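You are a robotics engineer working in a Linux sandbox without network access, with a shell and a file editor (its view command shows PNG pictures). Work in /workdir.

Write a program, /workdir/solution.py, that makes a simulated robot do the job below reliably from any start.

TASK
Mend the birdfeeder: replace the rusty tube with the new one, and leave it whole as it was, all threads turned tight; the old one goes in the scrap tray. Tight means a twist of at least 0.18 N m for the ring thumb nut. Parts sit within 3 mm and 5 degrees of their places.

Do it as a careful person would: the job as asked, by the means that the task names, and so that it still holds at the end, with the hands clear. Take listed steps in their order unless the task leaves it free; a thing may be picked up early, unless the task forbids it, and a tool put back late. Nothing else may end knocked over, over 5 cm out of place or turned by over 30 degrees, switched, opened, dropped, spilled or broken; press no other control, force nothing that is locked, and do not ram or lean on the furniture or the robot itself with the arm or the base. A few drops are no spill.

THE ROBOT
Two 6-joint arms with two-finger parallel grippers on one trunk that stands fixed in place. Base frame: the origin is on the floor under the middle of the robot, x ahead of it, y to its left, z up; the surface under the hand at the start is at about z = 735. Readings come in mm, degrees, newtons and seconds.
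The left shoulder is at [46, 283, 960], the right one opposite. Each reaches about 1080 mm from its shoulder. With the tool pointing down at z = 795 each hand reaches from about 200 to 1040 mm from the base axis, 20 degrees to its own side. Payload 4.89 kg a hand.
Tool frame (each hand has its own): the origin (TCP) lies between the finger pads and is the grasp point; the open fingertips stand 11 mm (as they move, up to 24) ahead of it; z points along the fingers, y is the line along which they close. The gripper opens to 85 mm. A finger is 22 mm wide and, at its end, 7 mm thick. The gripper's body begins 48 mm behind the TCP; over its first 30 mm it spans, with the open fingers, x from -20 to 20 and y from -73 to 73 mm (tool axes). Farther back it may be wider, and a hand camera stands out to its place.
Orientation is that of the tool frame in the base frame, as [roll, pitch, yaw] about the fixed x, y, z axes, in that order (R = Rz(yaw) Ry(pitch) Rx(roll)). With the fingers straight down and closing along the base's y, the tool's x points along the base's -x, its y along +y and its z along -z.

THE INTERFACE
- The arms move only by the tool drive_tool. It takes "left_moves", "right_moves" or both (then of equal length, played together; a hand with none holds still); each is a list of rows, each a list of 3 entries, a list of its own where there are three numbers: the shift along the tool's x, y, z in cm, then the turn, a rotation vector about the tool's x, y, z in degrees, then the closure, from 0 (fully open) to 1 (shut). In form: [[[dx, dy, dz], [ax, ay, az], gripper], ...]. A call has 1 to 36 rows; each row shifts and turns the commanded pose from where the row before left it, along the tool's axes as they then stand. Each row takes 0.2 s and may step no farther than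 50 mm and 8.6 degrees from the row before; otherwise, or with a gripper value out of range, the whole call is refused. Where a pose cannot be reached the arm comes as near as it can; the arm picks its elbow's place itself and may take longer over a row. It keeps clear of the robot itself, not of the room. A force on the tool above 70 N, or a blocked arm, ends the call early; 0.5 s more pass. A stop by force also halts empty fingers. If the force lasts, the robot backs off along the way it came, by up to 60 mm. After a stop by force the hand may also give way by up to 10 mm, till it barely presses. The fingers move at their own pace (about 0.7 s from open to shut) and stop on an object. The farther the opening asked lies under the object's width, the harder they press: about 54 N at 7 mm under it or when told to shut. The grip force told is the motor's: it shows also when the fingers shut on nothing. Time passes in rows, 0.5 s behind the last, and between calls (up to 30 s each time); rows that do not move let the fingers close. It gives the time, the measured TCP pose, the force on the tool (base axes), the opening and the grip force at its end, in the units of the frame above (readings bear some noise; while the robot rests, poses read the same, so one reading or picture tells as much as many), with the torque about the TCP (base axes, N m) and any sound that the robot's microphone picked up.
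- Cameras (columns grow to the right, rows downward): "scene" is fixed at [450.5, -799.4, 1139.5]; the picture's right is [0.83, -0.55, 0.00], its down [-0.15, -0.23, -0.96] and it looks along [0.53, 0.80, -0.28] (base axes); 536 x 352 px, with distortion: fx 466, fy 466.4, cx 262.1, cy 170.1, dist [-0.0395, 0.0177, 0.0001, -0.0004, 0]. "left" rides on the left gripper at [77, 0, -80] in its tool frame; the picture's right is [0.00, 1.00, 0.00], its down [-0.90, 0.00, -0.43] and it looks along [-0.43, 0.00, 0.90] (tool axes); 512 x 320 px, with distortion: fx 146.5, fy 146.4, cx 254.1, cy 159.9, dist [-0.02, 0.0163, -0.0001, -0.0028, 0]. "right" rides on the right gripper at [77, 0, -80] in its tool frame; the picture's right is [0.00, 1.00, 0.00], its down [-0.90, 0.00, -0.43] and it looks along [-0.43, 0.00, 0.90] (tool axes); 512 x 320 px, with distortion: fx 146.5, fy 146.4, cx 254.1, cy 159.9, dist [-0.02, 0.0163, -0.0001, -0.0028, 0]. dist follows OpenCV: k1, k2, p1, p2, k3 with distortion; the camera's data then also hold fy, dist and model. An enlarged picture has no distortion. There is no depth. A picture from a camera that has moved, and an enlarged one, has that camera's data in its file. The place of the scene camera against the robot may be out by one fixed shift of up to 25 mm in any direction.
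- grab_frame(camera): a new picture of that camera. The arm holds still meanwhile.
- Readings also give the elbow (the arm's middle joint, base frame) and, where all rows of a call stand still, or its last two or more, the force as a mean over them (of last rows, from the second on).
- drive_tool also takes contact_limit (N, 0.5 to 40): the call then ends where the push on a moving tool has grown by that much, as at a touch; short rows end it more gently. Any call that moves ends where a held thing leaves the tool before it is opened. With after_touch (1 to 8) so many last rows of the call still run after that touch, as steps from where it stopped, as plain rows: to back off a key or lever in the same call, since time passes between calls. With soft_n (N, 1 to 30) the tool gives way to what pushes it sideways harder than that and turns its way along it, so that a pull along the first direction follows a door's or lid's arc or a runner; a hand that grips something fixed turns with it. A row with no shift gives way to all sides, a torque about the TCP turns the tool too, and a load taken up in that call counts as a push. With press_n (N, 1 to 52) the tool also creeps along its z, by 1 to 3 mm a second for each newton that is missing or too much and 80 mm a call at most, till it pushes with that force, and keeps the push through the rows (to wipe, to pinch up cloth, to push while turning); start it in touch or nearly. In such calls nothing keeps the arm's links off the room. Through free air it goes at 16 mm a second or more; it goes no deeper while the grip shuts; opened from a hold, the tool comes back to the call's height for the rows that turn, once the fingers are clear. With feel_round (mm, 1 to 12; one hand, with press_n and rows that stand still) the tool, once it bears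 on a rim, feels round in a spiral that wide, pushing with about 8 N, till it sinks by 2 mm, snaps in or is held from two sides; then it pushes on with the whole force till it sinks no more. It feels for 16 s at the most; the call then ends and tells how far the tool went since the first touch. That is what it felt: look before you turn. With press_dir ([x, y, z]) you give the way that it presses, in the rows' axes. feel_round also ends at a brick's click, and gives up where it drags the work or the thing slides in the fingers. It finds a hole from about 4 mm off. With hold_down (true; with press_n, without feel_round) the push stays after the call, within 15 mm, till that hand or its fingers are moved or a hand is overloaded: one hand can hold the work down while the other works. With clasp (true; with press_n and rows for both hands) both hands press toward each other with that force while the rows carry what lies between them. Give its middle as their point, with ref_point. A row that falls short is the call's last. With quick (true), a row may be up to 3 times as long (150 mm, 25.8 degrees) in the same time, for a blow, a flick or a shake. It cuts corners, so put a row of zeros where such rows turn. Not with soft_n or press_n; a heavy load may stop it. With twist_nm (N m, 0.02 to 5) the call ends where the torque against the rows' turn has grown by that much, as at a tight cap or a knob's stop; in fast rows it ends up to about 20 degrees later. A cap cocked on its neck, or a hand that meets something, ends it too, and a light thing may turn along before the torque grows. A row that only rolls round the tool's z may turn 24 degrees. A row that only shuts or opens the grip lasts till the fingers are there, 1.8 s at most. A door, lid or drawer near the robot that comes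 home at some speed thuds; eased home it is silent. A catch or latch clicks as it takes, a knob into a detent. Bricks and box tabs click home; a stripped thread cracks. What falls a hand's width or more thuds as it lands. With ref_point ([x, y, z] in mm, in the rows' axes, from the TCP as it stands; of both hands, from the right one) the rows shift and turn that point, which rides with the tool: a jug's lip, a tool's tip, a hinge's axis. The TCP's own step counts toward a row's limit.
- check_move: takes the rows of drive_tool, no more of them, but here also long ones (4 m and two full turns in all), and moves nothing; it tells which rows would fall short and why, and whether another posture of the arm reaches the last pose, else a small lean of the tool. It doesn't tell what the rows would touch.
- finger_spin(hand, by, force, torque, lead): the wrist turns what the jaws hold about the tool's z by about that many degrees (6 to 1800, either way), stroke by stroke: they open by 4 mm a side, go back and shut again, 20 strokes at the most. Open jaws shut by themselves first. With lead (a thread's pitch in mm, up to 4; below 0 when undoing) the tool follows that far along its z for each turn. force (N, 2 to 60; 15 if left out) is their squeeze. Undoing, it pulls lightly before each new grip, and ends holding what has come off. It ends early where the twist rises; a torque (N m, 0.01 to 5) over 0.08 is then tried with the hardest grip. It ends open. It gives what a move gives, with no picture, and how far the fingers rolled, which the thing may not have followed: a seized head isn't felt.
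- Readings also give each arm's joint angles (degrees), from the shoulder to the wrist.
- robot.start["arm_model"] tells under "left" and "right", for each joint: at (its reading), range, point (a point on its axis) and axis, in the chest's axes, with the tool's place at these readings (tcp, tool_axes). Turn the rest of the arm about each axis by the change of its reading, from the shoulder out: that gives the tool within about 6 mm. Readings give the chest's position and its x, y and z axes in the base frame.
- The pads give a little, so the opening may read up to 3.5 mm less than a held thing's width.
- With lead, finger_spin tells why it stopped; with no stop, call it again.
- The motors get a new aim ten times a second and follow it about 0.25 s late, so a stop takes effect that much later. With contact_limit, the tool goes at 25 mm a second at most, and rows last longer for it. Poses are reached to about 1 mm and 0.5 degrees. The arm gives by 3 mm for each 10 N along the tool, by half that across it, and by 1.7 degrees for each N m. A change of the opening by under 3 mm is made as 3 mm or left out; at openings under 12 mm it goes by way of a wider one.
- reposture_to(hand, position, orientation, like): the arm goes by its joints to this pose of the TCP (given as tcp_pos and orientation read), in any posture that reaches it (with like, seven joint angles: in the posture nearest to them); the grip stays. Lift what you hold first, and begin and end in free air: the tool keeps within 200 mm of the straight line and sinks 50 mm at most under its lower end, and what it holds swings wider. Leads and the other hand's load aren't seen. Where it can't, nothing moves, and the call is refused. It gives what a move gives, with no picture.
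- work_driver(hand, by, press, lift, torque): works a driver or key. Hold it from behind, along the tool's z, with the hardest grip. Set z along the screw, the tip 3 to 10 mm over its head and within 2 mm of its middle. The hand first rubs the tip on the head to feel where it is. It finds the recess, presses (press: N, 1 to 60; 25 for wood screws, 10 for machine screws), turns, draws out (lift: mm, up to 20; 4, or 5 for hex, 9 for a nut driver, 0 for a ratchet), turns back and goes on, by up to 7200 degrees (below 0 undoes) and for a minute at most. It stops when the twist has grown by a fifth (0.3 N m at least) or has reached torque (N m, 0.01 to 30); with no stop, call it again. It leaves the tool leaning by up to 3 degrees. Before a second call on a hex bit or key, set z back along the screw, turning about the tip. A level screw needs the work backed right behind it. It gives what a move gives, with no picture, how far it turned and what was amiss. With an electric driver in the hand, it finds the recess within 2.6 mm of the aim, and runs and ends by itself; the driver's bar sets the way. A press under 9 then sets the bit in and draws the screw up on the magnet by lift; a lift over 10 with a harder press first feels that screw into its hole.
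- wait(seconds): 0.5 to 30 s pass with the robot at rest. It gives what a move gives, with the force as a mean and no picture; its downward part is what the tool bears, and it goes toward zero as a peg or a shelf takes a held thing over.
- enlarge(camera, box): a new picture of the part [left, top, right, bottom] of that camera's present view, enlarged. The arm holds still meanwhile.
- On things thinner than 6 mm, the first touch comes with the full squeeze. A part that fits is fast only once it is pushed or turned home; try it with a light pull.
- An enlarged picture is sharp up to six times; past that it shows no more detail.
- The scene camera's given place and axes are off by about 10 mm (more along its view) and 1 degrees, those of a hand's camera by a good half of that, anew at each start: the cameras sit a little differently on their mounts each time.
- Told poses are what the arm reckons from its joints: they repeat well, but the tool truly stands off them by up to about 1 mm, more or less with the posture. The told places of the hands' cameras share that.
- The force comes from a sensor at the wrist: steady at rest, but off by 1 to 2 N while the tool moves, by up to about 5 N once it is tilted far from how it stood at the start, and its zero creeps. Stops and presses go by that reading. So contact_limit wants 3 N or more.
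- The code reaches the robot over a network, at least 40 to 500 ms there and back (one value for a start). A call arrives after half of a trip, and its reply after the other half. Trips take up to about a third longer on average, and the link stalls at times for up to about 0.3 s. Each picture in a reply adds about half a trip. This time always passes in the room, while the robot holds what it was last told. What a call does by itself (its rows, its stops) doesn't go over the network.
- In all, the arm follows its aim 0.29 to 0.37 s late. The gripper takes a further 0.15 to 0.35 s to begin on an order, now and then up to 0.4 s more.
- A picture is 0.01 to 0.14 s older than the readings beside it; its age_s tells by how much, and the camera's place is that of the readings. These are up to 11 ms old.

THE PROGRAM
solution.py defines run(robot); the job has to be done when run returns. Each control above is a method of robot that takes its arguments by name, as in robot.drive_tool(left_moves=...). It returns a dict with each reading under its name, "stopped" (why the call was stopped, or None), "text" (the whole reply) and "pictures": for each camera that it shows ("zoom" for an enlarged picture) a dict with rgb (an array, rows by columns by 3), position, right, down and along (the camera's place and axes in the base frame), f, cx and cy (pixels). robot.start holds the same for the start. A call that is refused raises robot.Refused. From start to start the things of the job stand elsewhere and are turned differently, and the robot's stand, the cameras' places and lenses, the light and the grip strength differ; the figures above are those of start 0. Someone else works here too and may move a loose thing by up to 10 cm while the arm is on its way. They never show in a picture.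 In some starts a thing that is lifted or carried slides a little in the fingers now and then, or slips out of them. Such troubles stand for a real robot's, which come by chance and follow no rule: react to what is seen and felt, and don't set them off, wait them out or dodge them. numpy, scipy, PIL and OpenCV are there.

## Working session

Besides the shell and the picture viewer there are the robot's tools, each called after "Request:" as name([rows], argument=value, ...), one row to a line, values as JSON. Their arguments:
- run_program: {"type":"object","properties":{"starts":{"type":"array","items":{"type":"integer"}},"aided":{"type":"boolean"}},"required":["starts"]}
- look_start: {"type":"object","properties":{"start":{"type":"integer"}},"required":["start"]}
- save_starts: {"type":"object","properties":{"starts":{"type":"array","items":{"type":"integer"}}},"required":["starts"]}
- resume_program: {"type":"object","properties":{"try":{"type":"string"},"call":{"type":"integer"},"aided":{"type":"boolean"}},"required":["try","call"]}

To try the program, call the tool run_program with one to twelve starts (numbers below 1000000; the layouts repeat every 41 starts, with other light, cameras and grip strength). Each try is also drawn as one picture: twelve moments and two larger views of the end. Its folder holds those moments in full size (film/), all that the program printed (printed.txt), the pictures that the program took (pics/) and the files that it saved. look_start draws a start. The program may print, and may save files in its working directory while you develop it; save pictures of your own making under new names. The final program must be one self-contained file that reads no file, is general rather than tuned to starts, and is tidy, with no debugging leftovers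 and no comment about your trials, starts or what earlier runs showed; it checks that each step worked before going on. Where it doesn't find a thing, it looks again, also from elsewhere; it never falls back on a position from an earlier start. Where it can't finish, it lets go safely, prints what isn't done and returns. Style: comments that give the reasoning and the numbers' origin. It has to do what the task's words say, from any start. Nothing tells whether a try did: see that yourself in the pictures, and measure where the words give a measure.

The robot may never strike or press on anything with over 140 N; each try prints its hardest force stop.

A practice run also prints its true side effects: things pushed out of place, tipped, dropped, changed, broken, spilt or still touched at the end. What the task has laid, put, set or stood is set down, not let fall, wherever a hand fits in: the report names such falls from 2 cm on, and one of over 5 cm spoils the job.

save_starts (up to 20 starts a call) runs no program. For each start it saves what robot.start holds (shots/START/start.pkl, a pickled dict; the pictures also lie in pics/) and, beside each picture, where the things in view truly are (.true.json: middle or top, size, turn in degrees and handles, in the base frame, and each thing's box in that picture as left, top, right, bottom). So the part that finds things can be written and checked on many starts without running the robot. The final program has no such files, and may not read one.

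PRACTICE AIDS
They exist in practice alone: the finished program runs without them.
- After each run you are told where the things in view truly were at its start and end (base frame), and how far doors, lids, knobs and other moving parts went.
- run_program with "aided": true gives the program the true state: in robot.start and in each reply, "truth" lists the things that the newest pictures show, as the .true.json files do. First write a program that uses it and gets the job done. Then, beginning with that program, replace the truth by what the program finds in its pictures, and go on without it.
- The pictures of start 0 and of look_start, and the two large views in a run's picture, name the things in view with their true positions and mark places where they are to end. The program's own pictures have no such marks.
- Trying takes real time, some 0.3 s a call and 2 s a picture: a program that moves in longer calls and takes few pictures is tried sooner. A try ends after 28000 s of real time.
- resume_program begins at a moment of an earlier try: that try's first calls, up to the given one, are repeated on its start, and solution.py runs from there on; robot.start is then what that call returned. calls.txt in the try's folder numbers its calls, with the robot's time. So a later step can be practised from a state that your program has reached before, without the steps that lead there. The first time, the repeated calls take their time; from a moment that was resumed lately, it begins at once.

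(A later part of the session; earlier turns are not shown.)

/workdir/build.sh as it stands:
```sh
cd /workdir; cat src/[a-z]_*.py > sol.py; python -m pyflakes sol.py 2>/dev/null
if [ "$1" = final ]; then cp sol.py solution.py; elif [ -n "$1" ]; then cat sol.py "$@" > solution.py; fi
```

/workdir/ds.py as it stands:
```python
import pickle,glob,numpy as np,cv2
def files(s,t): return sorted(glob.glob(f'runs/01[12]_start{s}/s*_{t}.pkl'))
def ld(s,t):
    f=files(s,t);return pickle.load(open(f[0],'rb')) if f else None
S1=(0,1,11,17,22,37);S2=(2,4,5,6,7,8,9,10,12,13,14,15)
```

```bash
cd /workdir; sed -n 331,720p src/d_job.py
```

```text
        if not unmoved(15, 8):
            return None
        arm.move(self.where[thing] @ hold @ back)
        if not unmoved(6, 4):
            return None
        arm.settle(self.where[thing] @ hold @ back)
        touched = arm.probe(arm.path(self.where[thing] @ hold, 5), 6)
        if touched or thing not in self.stacked and not unmoved(4, 2.5):
            self.withdraw(arm)
            if touched:
                self.recheck(thing)
            return None
        if not arm.close(grasp.width):
            arm.open(grasp.opening)
            self.lost(arm, thing)
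            return None
        # Closing centres the part between the pads and lays it flat against them.
        held = arm.pose.inverse() @ self.where.pop(thing)
        held = held.turned(aligning(held.z, unit(held.z * (1, 0, 1))), held(thing.grip * Z))
        arm.load = Load(thing, Pose(held.p * (1, 0, 1), held.R), arm.opening)
        if thing in self.stacked:
            self.stacked.remove(thing)
        if thing is NUT and norm((arm.carried.p - self.where[DISH].p)[:2]) < 6:
            self.unscrew(arm)
        self.rise(arm)
        return grasp

    def withdraw(self, arm):
        """Draw the open fingers back off whatever is between them."""
        if self.aloft(arm, arm.aim).p[2] > arm.aim.p[2]:
            arm.move(arm.aim @ Pose(-45 * Z), 20)

    def lost(self, arm, thing):
        near = self.where[thing].p
        if thing in self.stacked:
            self.stacked.remove(thing)
        self.withdraw(arm)
        self.find(thing, near)

    def recheck(self, thing):
        """After an unlooked-for touch, see again where the loose things round a thing are."""
        centre = self.where[thing].p
        for other in (NEW_TUBE, *STACK):
            if other in self.where and other not in self.stacked:
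                middle = self.where[other](other.middle)
                arm = self.arm_for(middle)
                if norm(middle - centre) < 220 and not (self.hover(arm, middle, 210, 10)
                                                        and self.see(arm, other, 10)):
                    self.find(other, middle)

    def bring(self, thing, goal, put):
        """Take a thing and have put(arm) place it, again if it is moved, slips or will not go."""
        for _ in range(12):
            try:
                grasp = self.take(thing, self.where[thing].p if goal is None else goal)
                if grasp and grasp.final:
                    if put(grasp.arm):
                        return
                    if grasp.arm.load:
                        self.park(grasp.arm)
                elif grasp:  # stand it up on free table, where it can be taken properly
                    self.park(grasp.arm, for_both=True)
            except Slipped:
                arm = self.busy
                near = arm.carried.p
                arm.open(min(OPEN, arm.load.width + 30))
                self.find(thing, near)
        raise Trouble(f"the {thing.name} could not be brought to its place")

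    # ---- setting down

    def plan_release(self, arm, point, tilts=(0,), roll=0.0):
        """The best tool pose that has the load stand on a point, or lean by one of the tilts."""
        load, obstacles = arm.load, self.obstacles()
        opening = min(OPEN, max(load.width + 15, 40))
        choices = []
        for yaw in range(0, 360, 10):
            upright = Pose(point, turn(yaw * Z)) @ load.pose.inverse()
            for tilt in tilts:
                righting = turn_of(aligning(upright.z, -Z))
                tool = upright.turned(turn(tilt * righting / max(norm(righting), 1e-6)), point)
                tool = tool.shifted(Z * (point[2] - arm.lowest(tool)))
                choices.append((tilt / 10 + arm.awkwardness(tool, load.width, opening, obstacles,
                                                            roll), tool))
        cost, tool = min(choices, key=lambda choice: choice[0])
        return tool if cost < math.inf else None

    def free_spots(self, thing, arms):
        """Places of bare table with room for a thing and the fingers, the handiest first."""
        free = ~grown(~grown(self.free, 3), 3)
        room = cv2.distanceTransform(free.astype(np.uint8), cv2.DIST_L2, 5) * CELL
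        for other, pose in self.where.items():
            room = np.minimum(room, np.linalg.norm((GRID - pose.p)[..., :2], axis=-1) - other.radius)
        dish = self.where[DISH].p
        # Near the feeder and on the robot's side of it, with 55 mm to spare where that can be.
        cost = (np.linalg.norm(GRID - dish + 60 * X, axis=-1)
                + 10 * np.maximum(0, thing.size + 55 - room))
        cost[room < thing.size + 15] = np.inf
        for index in np.argsort(cost[::3, ::3], axis=None)[:400]:
            cell = np.unravel_index(index, cost[::3, ::3].shape)
            spot = GRID[::3, ::3][cell]
            if cost[::3, ::3][cell] < np.inf and all(
                    arm.reach(arm.facing(spot + 200 * Z, -Z)) > 40 for arm in arms):
                yield spot

    def park(self, arm, for_both=False):
        """Stand the load on free table."""
        thing = arm.load.thing
        for _ in range(4):
            spot = next(self.free_spots(thing, self.arms if for_both else [arm]), None)
            if spot is None:
                break
            if self.set_down(arm, spot):
                return True
            self.free &= np.linalg.norm(GRID - spot, axis=-1) > thing.size + 20
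        raise Trouble(f"there is no free place for the {thing.name}")

    def set_down(self, arm, point):
        """Lower the load onto a point till it is felt to stand, let go and look at it. Returns
        False, still holding it, if something is in the way."""
        thing = arm.load.thing

        def plan():
            # A part that is upside down in the hand is first set on its edge.
            inverted = angle(arm.load.pose.z, -Z) > 110
            return self.plan_release(arm, point, (90,) if inverted else (0, 10, 20))

        tool = plan()
        if tool is None:
            return False
        self.travel(arm, tool)
        arm.move(tool.shifted(80 * Z))  # over the tallest loose thing, a tube
        self.see_load(arm)
        tool = plan()
        if tool is None:
            return False
        arm.move(tool.shifted(80 * Z))
        heights = [*np.arange(75, 9, -5.0), *np.arange(8, -12, -2.0)]
        touched = arm.probe([tool.shifted(height * Z) for height in heights])
        if touched and arm.pose.p[2] - tool.p[2] > 7:
            self.see_load(arm)  # the part may only have slid down in the fingers
            if arm.lowest(arm.pose) - point[2] > 7:
                return False
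        pose = arm.carried
        if pose.tilt < 45:
            pose = Pose([*pose.p[:2], point[2]], aligning(pose.z, Z) @ pose.R)
        self.where[thing] = pose
        arm.open(min(OPEN, max(arm.load.width + 22, 40)))
        self.withdraw(arm)
        if not self.see(arm, thing, 6):
            self.lost(arm, thing)
        return True

    def scrap(self, arm):
        """Stand the old tube in the middle of the tray."""
        tray = self.where[TRAY].p
        tool = self.plan_release(arm, tray + TRAY_FLOOR * Z)
        if tool is not None:
            self.travel(arm, tool)
            if not self.see(arm, TRAY, 10) and not self.see(arm, TRAY, 50):
                raise Trouble("the scrap tray is no longer where it stood")
            self.set_down(arm, self.where[TRAY].p + TRAY_FLOOR * Z)
        return self.scrapped()

    def scrapped(self):
        if OLD_TUBE not in self.where:
            return False
        x, y, z = self.where[TRAY].inverse()(self.where[OLD_TUBE](OLD_TUBE.middle))
        return abs(x) < 40 and abs(y) < 65 and z < 48

    # ---- building up

    def over_rod(self, arm, height):
        """The tool pose, nearest to the present one, that has the load upright on the rod's
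        axis with its foot at a height."""
        part = arm.aim @ arm.load.pose
        part = Pose(self.where[DISH].p + height * Z, aligning(part.z, Z) @ part.R)
        return part @ arm.load.pose.inverse()

    def centre(self, arm, height):
        """Bring the load onto the rod's axis. Load and dish are measured by the same camera
        from the same pose, so the arm's own errors drop out."""
        for _ in range(3):
            self.see_dish(arm)
            self.see_load(arm)
            target = self.over_rod(arm, height)
            far = norm(target.p - arm.pose.p) > 5 or angle(target.z, arm.pose.z) > 3
            arm.settle(target)
            if not far:
                break

    def lower(self, arm, start, end, slow):
        """Feel down the rod, slowly near the given heights. Returns the foot's height."""
        heights = [start]
        while heights[-1] > end:
            heights.append(heights[-1] - (1.5 if min(abs(heights[-1] - h) for h in slow) < 8 else 5))
        arm.probe([self.over_rod(arm, height) for height in heights[1:]])
        return arm.carried.p[2] - TABLE

    def put_on(self, arm):
        """Slide the load down the rod to its seat and let go. Returns whether it sits there."""
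        thing, start = arm.load.thing, ROD_TOP + 11
        # The nut meets the thread at the rod's tip, with the wrist wound back for its first turn.
        seat, roll = (NUT.seat + THREAD, -100) if thing is NUT else (thing.seat, 0)
        tool = self.plan_release(arm, self.where[DISH].p + start * Z, roll=roll)
        for _ in range(3 * (tool is not None)):
            self.travel(arm, tool)
            self.centre(arm, start)
            if thing is not NEW_TUBE:
                height = self.lower(arm, start, seat - 6, (ROD_TOP, seat))
            else:  # the socket leaves 1 mm of play, so measure again just over it
                height = self.lower(arm, start, seat + 20, (math.inf,))
                if height < seat + 24:
                    self.centre(arm, seat + 16)
                    height = self.lower(arm, seat + 16, seat - 6, (seat + 4,))
            if height > seat + 3:
                arm.follow([arm.aim], press_n=8, feel_round=3.5,
                           press_dir=(arm.pose.R.T @ -Z).tolist())
                height = arm.carried.p[2] - TABLE
            if abs(height - seat) > 3:
                continue
            if thing is NUT:
                if self.screw_on(arm):
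                    return True
                continue
            self.stacked.append(thing)
            self.where[thing] = self.seat_of(thing)
            arm.open(min(OPEN, max(arm.load.width + 22, 40)))
            self.withdraw(arm)
            return self.sits(arm, thing)
        return False

    def sits(self, arm, thing):
        """Whether the picture shows the thing on its seat, within the 3 mm that are asked."""
        self.see_dish(arm)
        seat = Pose(self.seat_of(thing).p, self.where[thing].R)
        view = arm.look(seat(thing.middle), 1.2 * thing.size + 15)
        guess = Guess(thing, seat, (0.7, 0.7, 4, 0, 0, 10 * (thing is NUT)))
        pose, match = fit([view], guess, self.alike(thing))
        if match < SURE / 2 or norm(pose.p - seat.p) > 3:
            self.lost(arm, thing)
        return thing in self.stacked

    # ---- the thread

    def twist(self, arm, by, rate, **options):
        """Turn the held nut clockwise about its own axis, following the thread's lead."""
        nut, count = arm.aim @ arm.load.pose, math.ceil(abs(by) / rate)
        # Centred in the hand, the turn is a pure roll, which may go three times as fast.
        centred = norm(arm.load.pose.p[:2]) < 1 and angle(arm.aim.z, -Z) < 1
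        axis, pivot = (arm.aim.z, arm.aim.p) if centred else (-Z, nut.p)
        return arm.follow([arm.aim.turned(turn(turned * axis), pivot)
                           .shifted(axis * PITCH * turned / 360)
                           for turned in by * np.arange(1, count + 1) / count], **options)

    def threaded(self, arm):
        """Whether the nut resists a light pull."""
        rest = arm.aim
        held = arm.probe([rest.shifted(height * Z) for height in (1, 2, 3, 4, 5)])
        if held:
            arm.follow([rest])
        return held

    def regrip(self, arm, roll):
        """Let go of the ring, roll the wrist by half a turn and take the ring again, centred."""
        nut = arm.carried
        self.where[NUT] = Pose([*self.where[DISH].p[:2], nut.p[2]],
                               aligning(-arm.pose.z, Z) @ arm.pose.R @ DOWN)
        self.stacked.append(NUT)
        arm.open(40)
        arm.follow([arm.aim @ Pose(0 * Z, turn(share * roll * Z)) for share in (0.5, 1)])
        view = self.see_dish(arm)
        nut, match = fit([view], Guess(NUT, self.where[NUT], (0, 0, 2, 0, 0, 0)))
        if match < SURE / 2:
            raise Trouble("the nut is not seen on the rod")
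        tool = Pose(nut(Z * (NUT.grip + fingertip(NUT.width) - NUT.bite)),
                    nut.R @ DOWN @ turn(roll * Z))
        arm.settle(tool)
        if not arm.close(NUT.width):
            raise Trouble("the fingers missed the nut's ring")
        self.stacked.remove(NUT)
        arm.load = Load(NUT, tool.inverse() @ self.where.pop(NUT).shifted(0 * Z), arm.opening)
        arm.load.pose = tool.inverse() @ nut

    def unscrew(self, arm):
        self.twist(arm, -12, 4)  # break it loose gently, so that the dish stays put
        for _ in range(16):      # twice the half turns that the thread is long
            self.twist(arm, -WRIST_LIMIT - arm.roll_of(arm.aim), 23)
            if not self.threaded(arm):
                return
            self.regrip(arm, 180)
        raise Trouble("the nut does not come off")

    def screw_on(self, arm):
        """Run the nut down and tighten it. Returns False, with the nut free again, if its thread
        does not take or binds before the nut is down."""
        for stroke in range(16):
            gap = arm.carried.p[2] - TABLE - NUT.seat
            # A twist stop comes a third of a second late, so the last turn is made slowly.
            snug = self.twist(arm, WRIST_LIMIT - arm.roll_of(arm.aim), 6 if gap < 2.5 else 23,
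                              twist_nm=0.1)
            if snug and arm.carried.p[2] - TABLE - NUT.seat > 2.5:
                self.unscrew(arm)
                return False
            if stroke == 0 and not self.threaded(arm):
                return False
            if snug and self.tighten(arm):
                self.stacked.append(NUT)
                self.where[NUT] = Pose(self.seat_of(NUT).p, aligning(arm.carried.z, Z) @ arm.carried.R)
                arm.open(40)
                self.withdraw(arm)
                if not self.sits(arm, NUT):
                    raise Trouble("the nut is tight but not down on the bead")
                return True
            if arm.roll_of(arm.aim) > 30:
                self.regrip(arm, -180)
        raise Trouble("the nut does not come tight")

    def tighten(self, arm):
        """Turn on by small steps (2 degrees add some 0.06 N m) till the twist stays at TIGHT."""
        for _ in range(20):
            if arm.roll_of(arm.aim) > WRIST_LIMIT + 8:
                break
            arm.follow([arm.aim @ Pose(0 * Z, turn(2 * Z))])
            if arm.reading("moment")[2] > TIGHT:
                arm.follow([arm.aim] * 3)
                if arm.reading("moment")[2] > TIGHT:
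                    return True
        return False

    # ---- the whole

    def prepare(self):
        for arm in self.arms:
            self.use(arm)
        self.survey()
        # The arm that is better placed for the feeder comes last, and so stays there.
        for arm in sorted(self.arms, key=lambda arm: self.reach_for(arm, NUT, self.where[DISH].p)):
            if not (self.calibrate(arm) or self.survey() or self.calibrate(arm)):
                raise Trouble(f"the {arm.side} camera does not show the feeder clearly")
        self.find(NEW_TUBE, self.where[DISH].p + 200 * Y)

    def steps(self):
        yield "find the parts", self.prepare
        for thing in reversed(STACK):
            yield f"take off the {thing.name}", lambda t=thing: self.bring(t, None, self.park)
        yield "scrap the rusty tube", lambda: self.bring(OLD_TUBE, self.where[TRAY].p, self.scrap)
        for thing in (NEW_TUBE, *STACK):
            yield (f"put on the {thing.name}",
                   lambda t=thing: self.bring(t, self.where[DISH].p, self.put_on))

    def leave(self):
        """End with empty hands, well away from the work."""
        arm = self.busy
        if arm and arm.load:
            self.park(arm)
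        self.retire()


def run(robot):
    job = Job(robot)
    steps = list(job.steps())
    try:
        while steps:
            steps[0][1]()
            steps.pop(0)
        print("Done: the feeder is whole with its new tube, and the rusty one is in the tray.")
    except (Trouble, robot.Refused) as trouble:
        print(f"Stopped: {trouble}. Not done: {'; '.join(name for name, _ in steps)}.")
    try:
        job.leave()
    except (Trouble, Slipped, robot.Refused) as trouble:
        print(f"The hands could not be cleared: {trouble}")
```

```bash
cd /workdir; sh build.sh dev.py; python -c "import solution" && rm -f log.txt
```

```text
(no output)
```

Request:
run_program(starts=[0,1,2], aided=true)

```text
start 0: the program ran to its end; ended at 141 s after 65 calls; force stops 0; side effects: none; picture: runs/013_start0/film.png
truly, at the start (base frame, mm): new tube middle [919.0, 167.0, 771.0], turned -68.0 degrees; feeder roof middle [850.0, 0.0, 844.0], turned -90.0 degrees; spacer bead middle [850.0, 0.0, 866.0], turned -90.0 degrees; ring thumb nut middle [850.0, 0.0, 893.0], turned -90.0 degrees; rusty tube middle [850.0, 0.0, 782.0], turned -90.0 degrees; scrap top [875.0, -290.0, 739.0], turned -90.0 degrees; scrap tray middle [875.0, -290.0, 752.0], turned -90.0 degrees
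truly, at the end (base frame, mm): new tube middle [919.0, 167.0, 771.0], turned -68.0 degrees; feeder roof middle [850.0, 0.0, 844.0], turned -90.0 degrees; spacer bead middle [850.0, 0.0, 866.0], turned -90.0 degrees; ring thumb nut middle [850.0, 0.0, 893.0], turned -90.0 degrees; rusty tube middle [850.0, 0.0, 782.0], turned -90.0 degrees; scrap top [875.0, -290.0, 739.0], turned -90.0 degrees
Stopped: the left arm was stopped: stopped in row 5 (left hand): the arm was blocked (forearm on something outside); the commanded pose is now the measured one. Not done: find the parts; take off the ring thumb nut; take off the spacer bead; take off the roof; take off the brass collar; scrap the rusty tube; put on the new tube; put on the brass collar; put on the roof; put on the spacer bead; put on the ring thumb nut.

start 1: the program ran to its end; ended at 723 s after 482 calls; force stops 0; side effects: none; picture: runs/013_start1/film.png
truly, at the start (base frame, mm): new tube middle [822.0, 311.0, 771.0], turned 136.0 degrees; feeder roof middle [850.0, 100.0, 844.0], turned -90.0 degrees; spacer bead middle [850.0, 100.0, 866.0], turned -90.0 degrees; ring thumb nut middle [850.0, 100.0, 893.0], turned -90.0 degrees; rusty tube middle [850.0, 100.0, 782.0], turned -90.0 degrees; scrap top [875.0, -190.0, 739.0], turned -90.0 degrees; scrap tray middle [875.0, -190.0, 752.0], turned -90.0 degrees
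truly, at the end (base frame, mm): new tube middle [850.0, 99.0, 782.0], turned 121.0 degrees; feeder roof middle [849.0, 99.0, 844.0], turned -92.0 degrees; spacer bead middle [849.0, 100.0, 866.0], turned 116.0 degrees; ring thumb nut middle [850.0, 100.0, 893.0], turned -125.0 degrees; rusty tube middle [874.0, -189.0, 775.0], turned -110.0 degrees; scrap top [875.0, -190.0, 739.0], turned -90.0 degrees
Done: the feeder is whole with its new tube, and the rusty one is in the tray.

start 2: the program ran to its end; ended at 687 s after 389 calls; force stops 0; side effects: none; picture: runs/013_start2/film.png
truly, at the start (base frame, mm): new tube middle [860.0, 270.0, 771.0], turned -18.0 degrees; feeder roof middle [850.0, 100.0, 844.0], turned -90.0 degrees; spacer bead middle [850.0, 100.0, 866.0], turned -90.0 degrees; ring thumb nut middle [850.0, 100.0, 893.0], turned -90.0 degrees; rusty tube middle [850.0, 100.0, 782.0], turned -90.0 degrees; scrap top [875.0, -190.0, 739.0], turned -90.0 degrees
truly, at the end (base frame, mm): new tube middle [849.0, 100.0, 782.0], turned -28.0 degrees; feeder roof middle [849.0, 100.0, 844.0], turned -91.0 degrees; spacer bead middle [850.0, 100.0, 866.0], turned -93.0 degrees; ring thumb nut middle [849.0, 100.0, 893.0], turned -126.0 degrees; rusty tube middle [875.0, -190.0, 775.0], turned -111.0 degrees; scrap top [875.0, -190.0, 739.0], turned -90.0 degrees
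Done: the feeder is whole with its new tube, and the rusty one is in the tray.
```

```bash
cd /workdir; ls runs/013_start0; cut -c1-230 runs/013_start0/log.txt | tail -50
```

```text
calls.txt
film
film.png
log.txt
pics
printed.txt
solution.py
v001.pkl
v002.pkl
v003.pkl
v004.pkl
v005.pkl
v006.pkl
v007.pkl
v008.pkl
v009.pkl
v010.pkl
v011.pkl
v012.pkl
v013.pkl
v014.pkl
v015.pkl
v016.pkl
v017.pkl
v018.pkl
v019.pkl
v020.pkl
v021.pkl
v022.pkl
v023.pkl
v024.pkl
v025.pkl
v026.pkl
v027.pkl
v028.pkl
   1.9 l travel<retire<use            n5 [ 429.1  380.1 1119.8] [-179.9   -0.1 -165.3] F [ 0.6 -0.1 -0.2] Mz -0.01 w 85.2 0.1 j -0.4 
   4.0 r travel<retire<use            n5 [ 429.8 -379.7 1119.6] [179.9  -0.1 165.1] F [ 0.1  0.  -0.2] Mz 0.0 w 85.2 0.1 j 0.0 
   6.5 l travel<hover<scan            n6 [ 520.2  200.  1064.5] [179.8   0.2 169.6] F [ 0.1 -0.4  0.4] Mz 0.01 w 85.2 0.0 j -0.1 
  10.1 l travel<hover<scan            n8 [ 780.5  200.8 1064.1] [-179.9   -0.3  173.4] F [ 0.   0.1 -0.1] Mz -0.02 w 85.2 0.0 j 0.0 
         FIT v2+0 survey<prepare feeder [847.6   5.4 735. ] tilt 0.0 yaw 0 match 0.90 err [-2.4  5.4] true tilt 0 yaw -90.0
  14.5 l travel<retire<use            n12 [ 429.9  379.9 1119.4] [-179.8    0.  -165.1] F [-0.4 -0.2 -0.2] Mz -0.01 w 85.2 0.1 j -0.2 
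  16.8 r travel<hover<scan            n6 [ 520.3 -199.1 1064.2] [-179.9    0.  -169.5] F [-0.2  0.1 -0.6] Mz 0.01 w 85.2 0.1 j 0.0 
  20.2 r travel<hover<scan            n8 [ 779.7 -201.  1064.7] [-179.6   -0.1 -173.1] F [-0.1  0.3 -0.1] Mz -0.01 w 85.2 0.1 j -0.1 
         FIT v4+0 survey<prepare feeder [845.3   3.4 735. ] tilt 0.0 yaw 0 match 0.90 err [-4.7  3.4] true tilt 0 yaw -90.0
         FIT v4+0 survey<prepare scrap tray [ 871.  -287.7  735. ] tilt 0.0 yaw 1 match 0.84 err [-4.   2.3] true tilt 0 yaw -90.0
  23.5 r travel<hover<calibrate       n6 [735.7 -35.8 945.4] [ 179.8   38.1 -160.6] F [0.5 4.  1.6] Mz -0.28 w 85.2 0.0 j 0.2 
  28.1 r travel<hover<calibrate       n13 [778.5 -21.1 971. ] [158.1   1.8 114.2] F [0.2 2.8 0.6] Mz -0.13 w 85.2 0.1 j 85.1 
  32.0 r travel<hover<calibrate       n10 [813.9  -7.8 982.7] [174.9  -8.8  50.2] F [-0.1  1.4  0.5] Mz -0.03 w 85.2 0.1 j 149.8 
  41.1 r travel<hover<calibrate       n36 [814.7  -7.6 982. ] [-170.2   -2.   -58.9] F [0.1 1.6 0.3] Mz -0.02 w 85.2 0.1 j -101.6 
  43.6 r travel<hover<calibrate       n7 [814.5  -7.5 982.2] [-175.    -8.6  -10.3] F [0.5 1.2 0.2] Mz -0.04 w 85.2 0.1 j -150.4 
  47.4 r travel<hover<calibrate       n10 [778.4 -20.6 971.3] [-158.1    2.   -75. ] F [0.6 2.9 1. ] Mz -0.1 w 85.2 0.1 j -85.0 
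  51.9 r travel<hover<calibrate       n13 [778.6 -21.  971.1] [ 179.9   22.  -160.3] F [0.7 2.8 0.6] Mz -0.12 w 85.2 0.1 j -0.1 
  56.8 r travel<retire<use            n15 [ 430.  -380.  1119.9] [-179.9    0.3  165.2] F [-0.1  0.  -0.3] Mz 0.0 w 85.2 0.0 j 0.0 
  61.1 l travel<hover<calibrate       n15 [740.3  39.  944.6] [-179.9   37.9  160.6] F [0.  0.7 0.6] Mz -0.09 w 85.2 0.0 j -0.1 
  65.7 l travel<hover<calibrate       n13 [782.9  24.1 970.9] [157.8   1.9  75.2] F [-0.3  0.4  0.4] Mz -0.04 w 85.2 0.1 j -85.1 
  69.7 l travel<hover<calibrate       n10 [819.6  10.6 982.7] [175.2  -8.8  10.9] F [-0.7  0.1  0.4] Mz -0.01 w 85.2 0.0 j -150.0 
  78.8 l travel<hover<calibrate       n36 [819.5  11.1 982.6] [-170.2   -1.8  -98.2] F [ 0.2 -0.1  0.1] Mz -0.02 w 85.2 0.0 j 101.4 
  81.4 l travel<hover<calibrate       n7 [819.4  11.  982.6] [-175.    -8.5  -49.5] F [-0.2  0.2  0.3] Mz -0.02 w 85.2 0.0 j 150.3 
  85.2 l travel<hover<calibrate       n10 [783.5  23.7 971.2] [-157.9    1.8 -114.1] F [-0.1  0.1  0.9] Mz -0.01 w 85.2 0.1 j 84.9 
  89.7 l travel<hover<calibrate       n13 [783.2  23.5 971. ] [179.7  21.8 160.5] F [-0.3  0.1  0.2] Mz -0.02 w 85.2 0.0 j 0.0 
  93.1 l travel<hover<scan            n7 [ 850.   199.9 1064.4] [-180.     0.1  173.7] F [-0.2 -0.3  0.3] Mz -0.01 w 85.2 0.0 j -0.2 
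  95.9 l travel<hover<examine         n4 [925.1 165.9 957.2] [-180.     8.   172.3] F [-0.3 -0.2  0.1] Mz -0.01 w 85.2 0.1 j 0.1 
  98.9 l travel<hover<examine         n5 [863.8  85.5 961. ] [149.9  17.7 158.1] F [ 0.7  0.1 -0.2] Mz 0.0 w 85.2 0.0 j -0.1 
 102.3 l travel<hover<examine         n4 [835.4 178.3 938.8] [179.8  35.3 172.1] F [-0.3 -0.1  0.4] Mz -0.03 w 85.2 0.1 j 0.0 
 105.2 l travel<hover<examine         n5 [888.9 259.7 960.5] [-149.9   17.  -173.1] F [-1.5 -0.4  1.1] Mz 0.08 w 85.2 0.0 j 0.2 
         FIT v18+3 examine<find<prepare new tube [947.8 160.7 735. ] tilt 0.0 yaw 0 match 0.24 err [28.8 -6.3  0. ] true tilt 0 yaw -68.0
         FIT v18+3 examine<find<prepare new tube [918.3 166.9 741.1] tilt 0.7 yaw 0 match 0.52 err [-0.3 -0.2  6.1] true tilt 0 yaw -68.0
 110.5 l travel<hover<examine         n7 [936.5  52.9 945.8] [-179.7   20.1  165.4] F [-0.3  0.3  0.4] Mz -0.03 w 85.2 0.0 j 0.0 
 113.3 l travel<hover<examine         n4 [897.8 -27.1 961. ] [150.3  21.7 152.6] F [0.4 0.2 0. ] Mz -0.03 w 85.2 0.0 j -0.2 
 116.9 l travel<hover<examine         n4 [889.4  64.7 940.2] [-180.    35.   165.2] F [-0.3  0.6  1.6] Mz -0.07 w 85.2 0.0 j -0.1 
 119.7 l travel<hover<examine         n4 [951.8 139.2 960.5] [-150.6   18.2  178.3] F [-1.  -0.2  1. ] Mz 0.03 w 85.2 0.1 j 0.1 
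         FIT v22+3 examine<find<prepare new tube [992.1  55.4 735. ] tilt 0.0 yaw 0 match 0.08 err [  73.1 -111.6    0. ] true tilt 0 yaw -68.0
         FIT v22+3 examine<find<prepare new tube [982.2  58.2 751.3] tilt 63.6 yaw 23 match 0.03 err [  89.6 -127.3   -3.7] true tilt 0 yaw -68.0
 124.2 l travel<hover<examine         n8 [960.7 418.3 956.1] [-179.7    8.1 -171.5] F [ 0.2 -0.2  0.7] Mz -0.02 w 85.2 0.1 j 0.0 
 127.1 l travel<hover<examine         n5 [924.6 322.6 960.6] [150.   17.5 174.4] F [ 0.9  0.  -0.2] Mz 0.03 w 85.2 0.1 j 0.0 
 130.7 l travel<hover<examine         n4 [871.4 403.5 939.1] [ 179.8   35.  -171.9] F [ 0.1 -0.2  1. ] Mz -0.01 w 85.2 0.1 j -0.2 
 134.1 l travel<hover<examine         n5 [887.7 438.7 950.2] [-161.6   26.  -163. ] F [-0.6  0.5  1. ] Mz -0.06 w 85.2 0.2 j 1.1 row 5 (left hand): the arm was blocked (forearm on something outside); the commanded pose
 136.3 l move<rise<travel             n1 [886.6 439.4 953.4] [-161.6   26.1 -163. ] F [0.  0.3 0.6] Mz -0.06 w 85.2 0.0 j 1.0 
 140.6 l travel<retire<leave          n15 [ 429.6  380.2 1120.1] [ 179.8    0.1 -165. ] F [ 0.1  0.4 -0.2] Mz 0.0 w 85.2 0.1 j 0.1 
```

View /workdir/runs/013_start0/film.png

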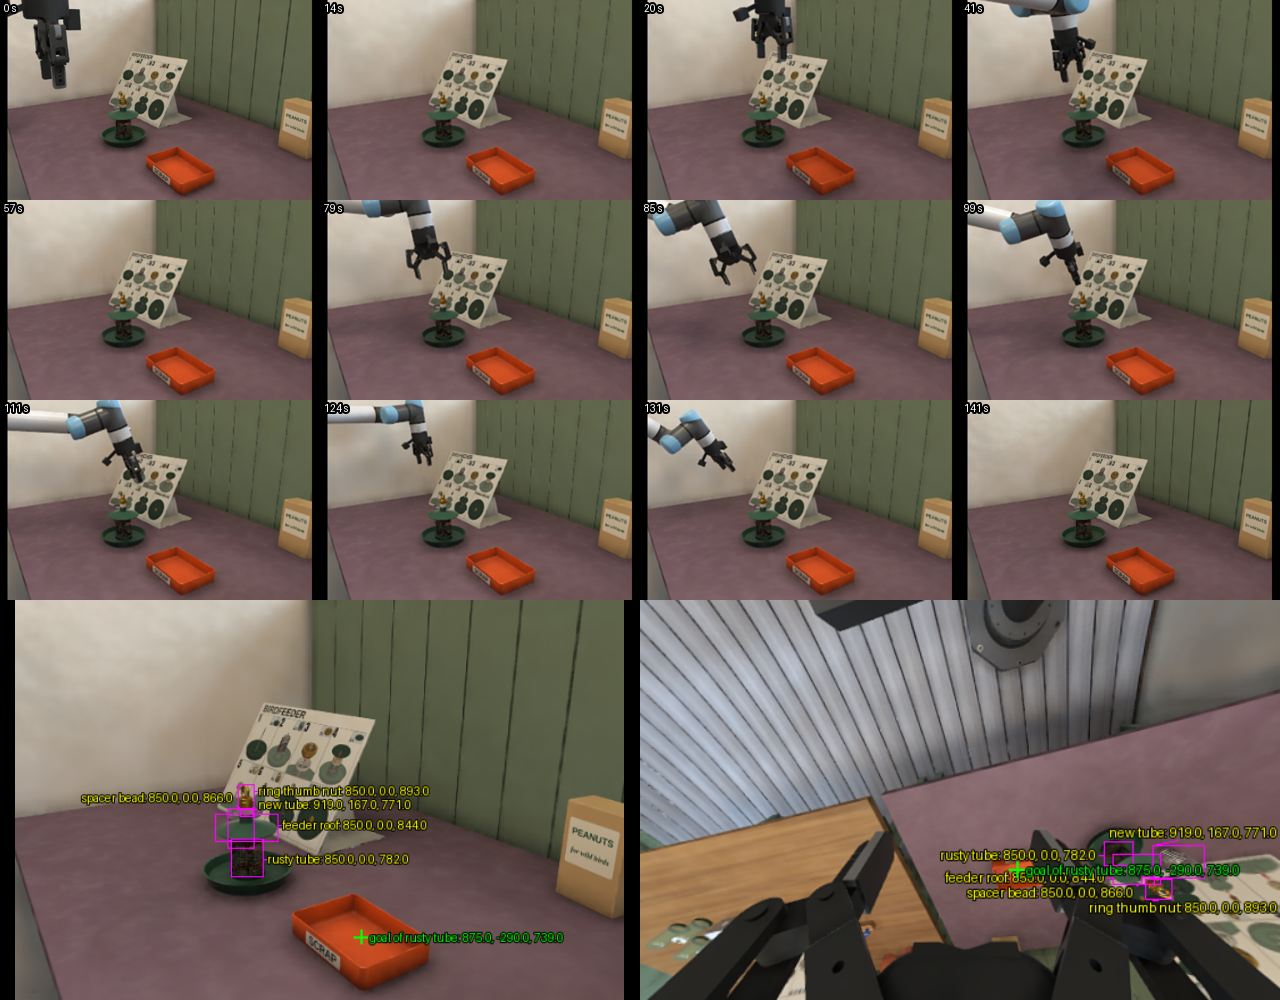

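```bash
cd /workdir; cat pm.py; cat tv.py | head -40; python pm.py v/a.png 3 0.8 runs/013_start0/v0{17,18,19,20,21,26}.pkl
```

```text
import sys,pickle,cv2,numpy as np,glob,re
def mosaic(ims,out,cols=4,sc=1.0):
    ims=[(n,cv2.resize(np.ascontiguousarray(i),None,fx=sc,fy=sc,interpolation=cv2.INTER_AREA if sc<1 else cv2.INTER_CUBIC)) for n,i in ims]
    H=max(i.shape[0] for n,i in ims);W=max(i.shape[1] for n,i in ims)
    rows=(len(ims)+cols-1)//cols
    M=np.zeros((rows*H,cols*W,3),np.uint8)
    for k,(n,i) in enumerate(ims):
        i=i.copy();cv2.putText(i,n,(3,13),0,0.45,(255,255,0),1)
        M[k//cols*H:k//cols*H+i.shape[0],k%cols*W:k%cols*W+i.shape[1]]=i
    cv2.imwrite(out,M[...,::-1])
if __name__=='__main__':
    out,cols,sc=sys.argv[1],int(sys.argv[2]),float(sys.argv[3])
    ims=[]
    for f in sys.argv[4:]:
        d=pickle.load(open(f,'rb'));ims.append((f.split('start')[-1][:-4],d['pic']['rgb'][::-1,::-1]))
    mosaic(ims,out,cols,sc)
import sys,time,importlib
from ds import *;from sol import *;from pm import mosaic
np.set_printoptions(precision=2,suppress=True,linewidth=160)
C=pickle.load(open('cal.pkl','rb'))
TN={COLLAR:'brass collar',ROOF:'feeder roof',BEAD:'spacer bead',NUT:'ring thumb nut',OLD_TUBE:'rusty tube',NEW_TUBE:'new tube',DISH:'birdfeeder dish',TRAY:'scrap tray'}
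def view(s,t):
    d=ld(s,t);return View(d['pic'],table_tint(ld(s,'survey'+d['hand'][0].upper())['pic']['rgb']),C.get((s,d['hand']),np.zeros(6)),Pose(d['p'],d['R']),d['w']),d
def tpose(d,th):
    t=d['truth'][TN[th]];return Pose([*t['centre'][:2],t['foot_top_z'][0]],turn(Z*(t['yaw']+90*(th is TRAY))))
def draw(v,th,pose,size=None):
    im=v.rgb.astype(np.uint8).copy()
    for P in th.at(pose): cv2.polylines(im,[cv2.convexHull((v.project(P)*16).astype(np.int32))],True,(0,255,255),1,cv2.LINE_AA,4)
    if size: im=cv2.getRectSubPix(im,(size,size),tuple(v.project(pose(th.middle))))
    return im[::-1,::-1]
def alike(d,th):
    F=Pose(on_table(d['truth'].get('birdfeeder dish',d['truth']['feeder roof'])['centre']))
    if th is ROOF: return DISH.at(F)
    if th is DISH: return ROOF.at(tpose(d,ROOF))
    if th is OLD_TUBE: return TRAY.at(tpose(d,TRAY))
    return []
if __name__=='__main__':
  rng=np.random.default_rng(1);bad=[]
  T=[(th,[t+'_'+k for t in ts],hand) for th,k in((NUT,'nut'),(BEAD,'bead'),(ROOF,'roof'),(COLLAR,'collar')) for ts,hand in((('parked','find'),0),(('pre','set' if k!='nut' else 'end'),0),(('regrip',),1),(('over',),1),(('park',),1))]
  T+=[(DISH,['dish_'+k],0) for k in('collar','roof','bead','nut')]+[(DISH,['over_new'],0),(DISH,['low_new','pre_old'],0),(TRAY,['tray'],0)]
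  T+=[(NEW_TUBE,[t+'_new'],t in('grip','lift','low')) for t in('top','pre','at','grip','lift','low','set')]+[(OLD_TUBE,[t],t in('grip_old','lift_old','park_old')) for t in('pre_old','grip_old','lift_old','park_old','scrapped')]
  for th,tags,hand in T:
    if len(sys.argv)>1 and not any(a in th.name for a in sys.argv[1:]): continue
    E=[];t0=time.time()
    for s in S1:
      for t in tags:
        v,d=view(s,t);tp=tpose(d,th)
        if hand: sp=(4,.7,4,0,6,0);ax=d['R']
        else: sp=(8,8,0,0,0,25 if th in(NUT,TRAY) else 0);ax=np.eye(3)
        g=Guess(th,tp,sp,ax);g=Guess(th,g(rng.uniform(-1,1,g.count)),sp,ax)
        p,q=fit([v],g,alike(d,th));Rw=ax if hand else np.eye(3);e=np.append(Rw.T@(p.p-tp.p),(Rw.T@turn_of(p.R@tp.R.T))[1 if hand else 2]);E.append(np.append(e,q))
        if norm(e[:3])>2 or abs(e[3])>4: bad.append((f'{s}{t} {np.round(e,1)}',draw(v,th,p,300)))
    E=np.array(E);print(f'{th.name[-6:]:6s} {tags[0]:13s}','mean',E.mean(0)[:4],'sd',E.std(0)[:4],'q',np.array([E[:,4].min(),E[:,4].mean()]),round((time.time()-t0)/len(E),2))
  print(len(bad));bad and mosaic(bad[:24],'v/a.png',6,1)
```

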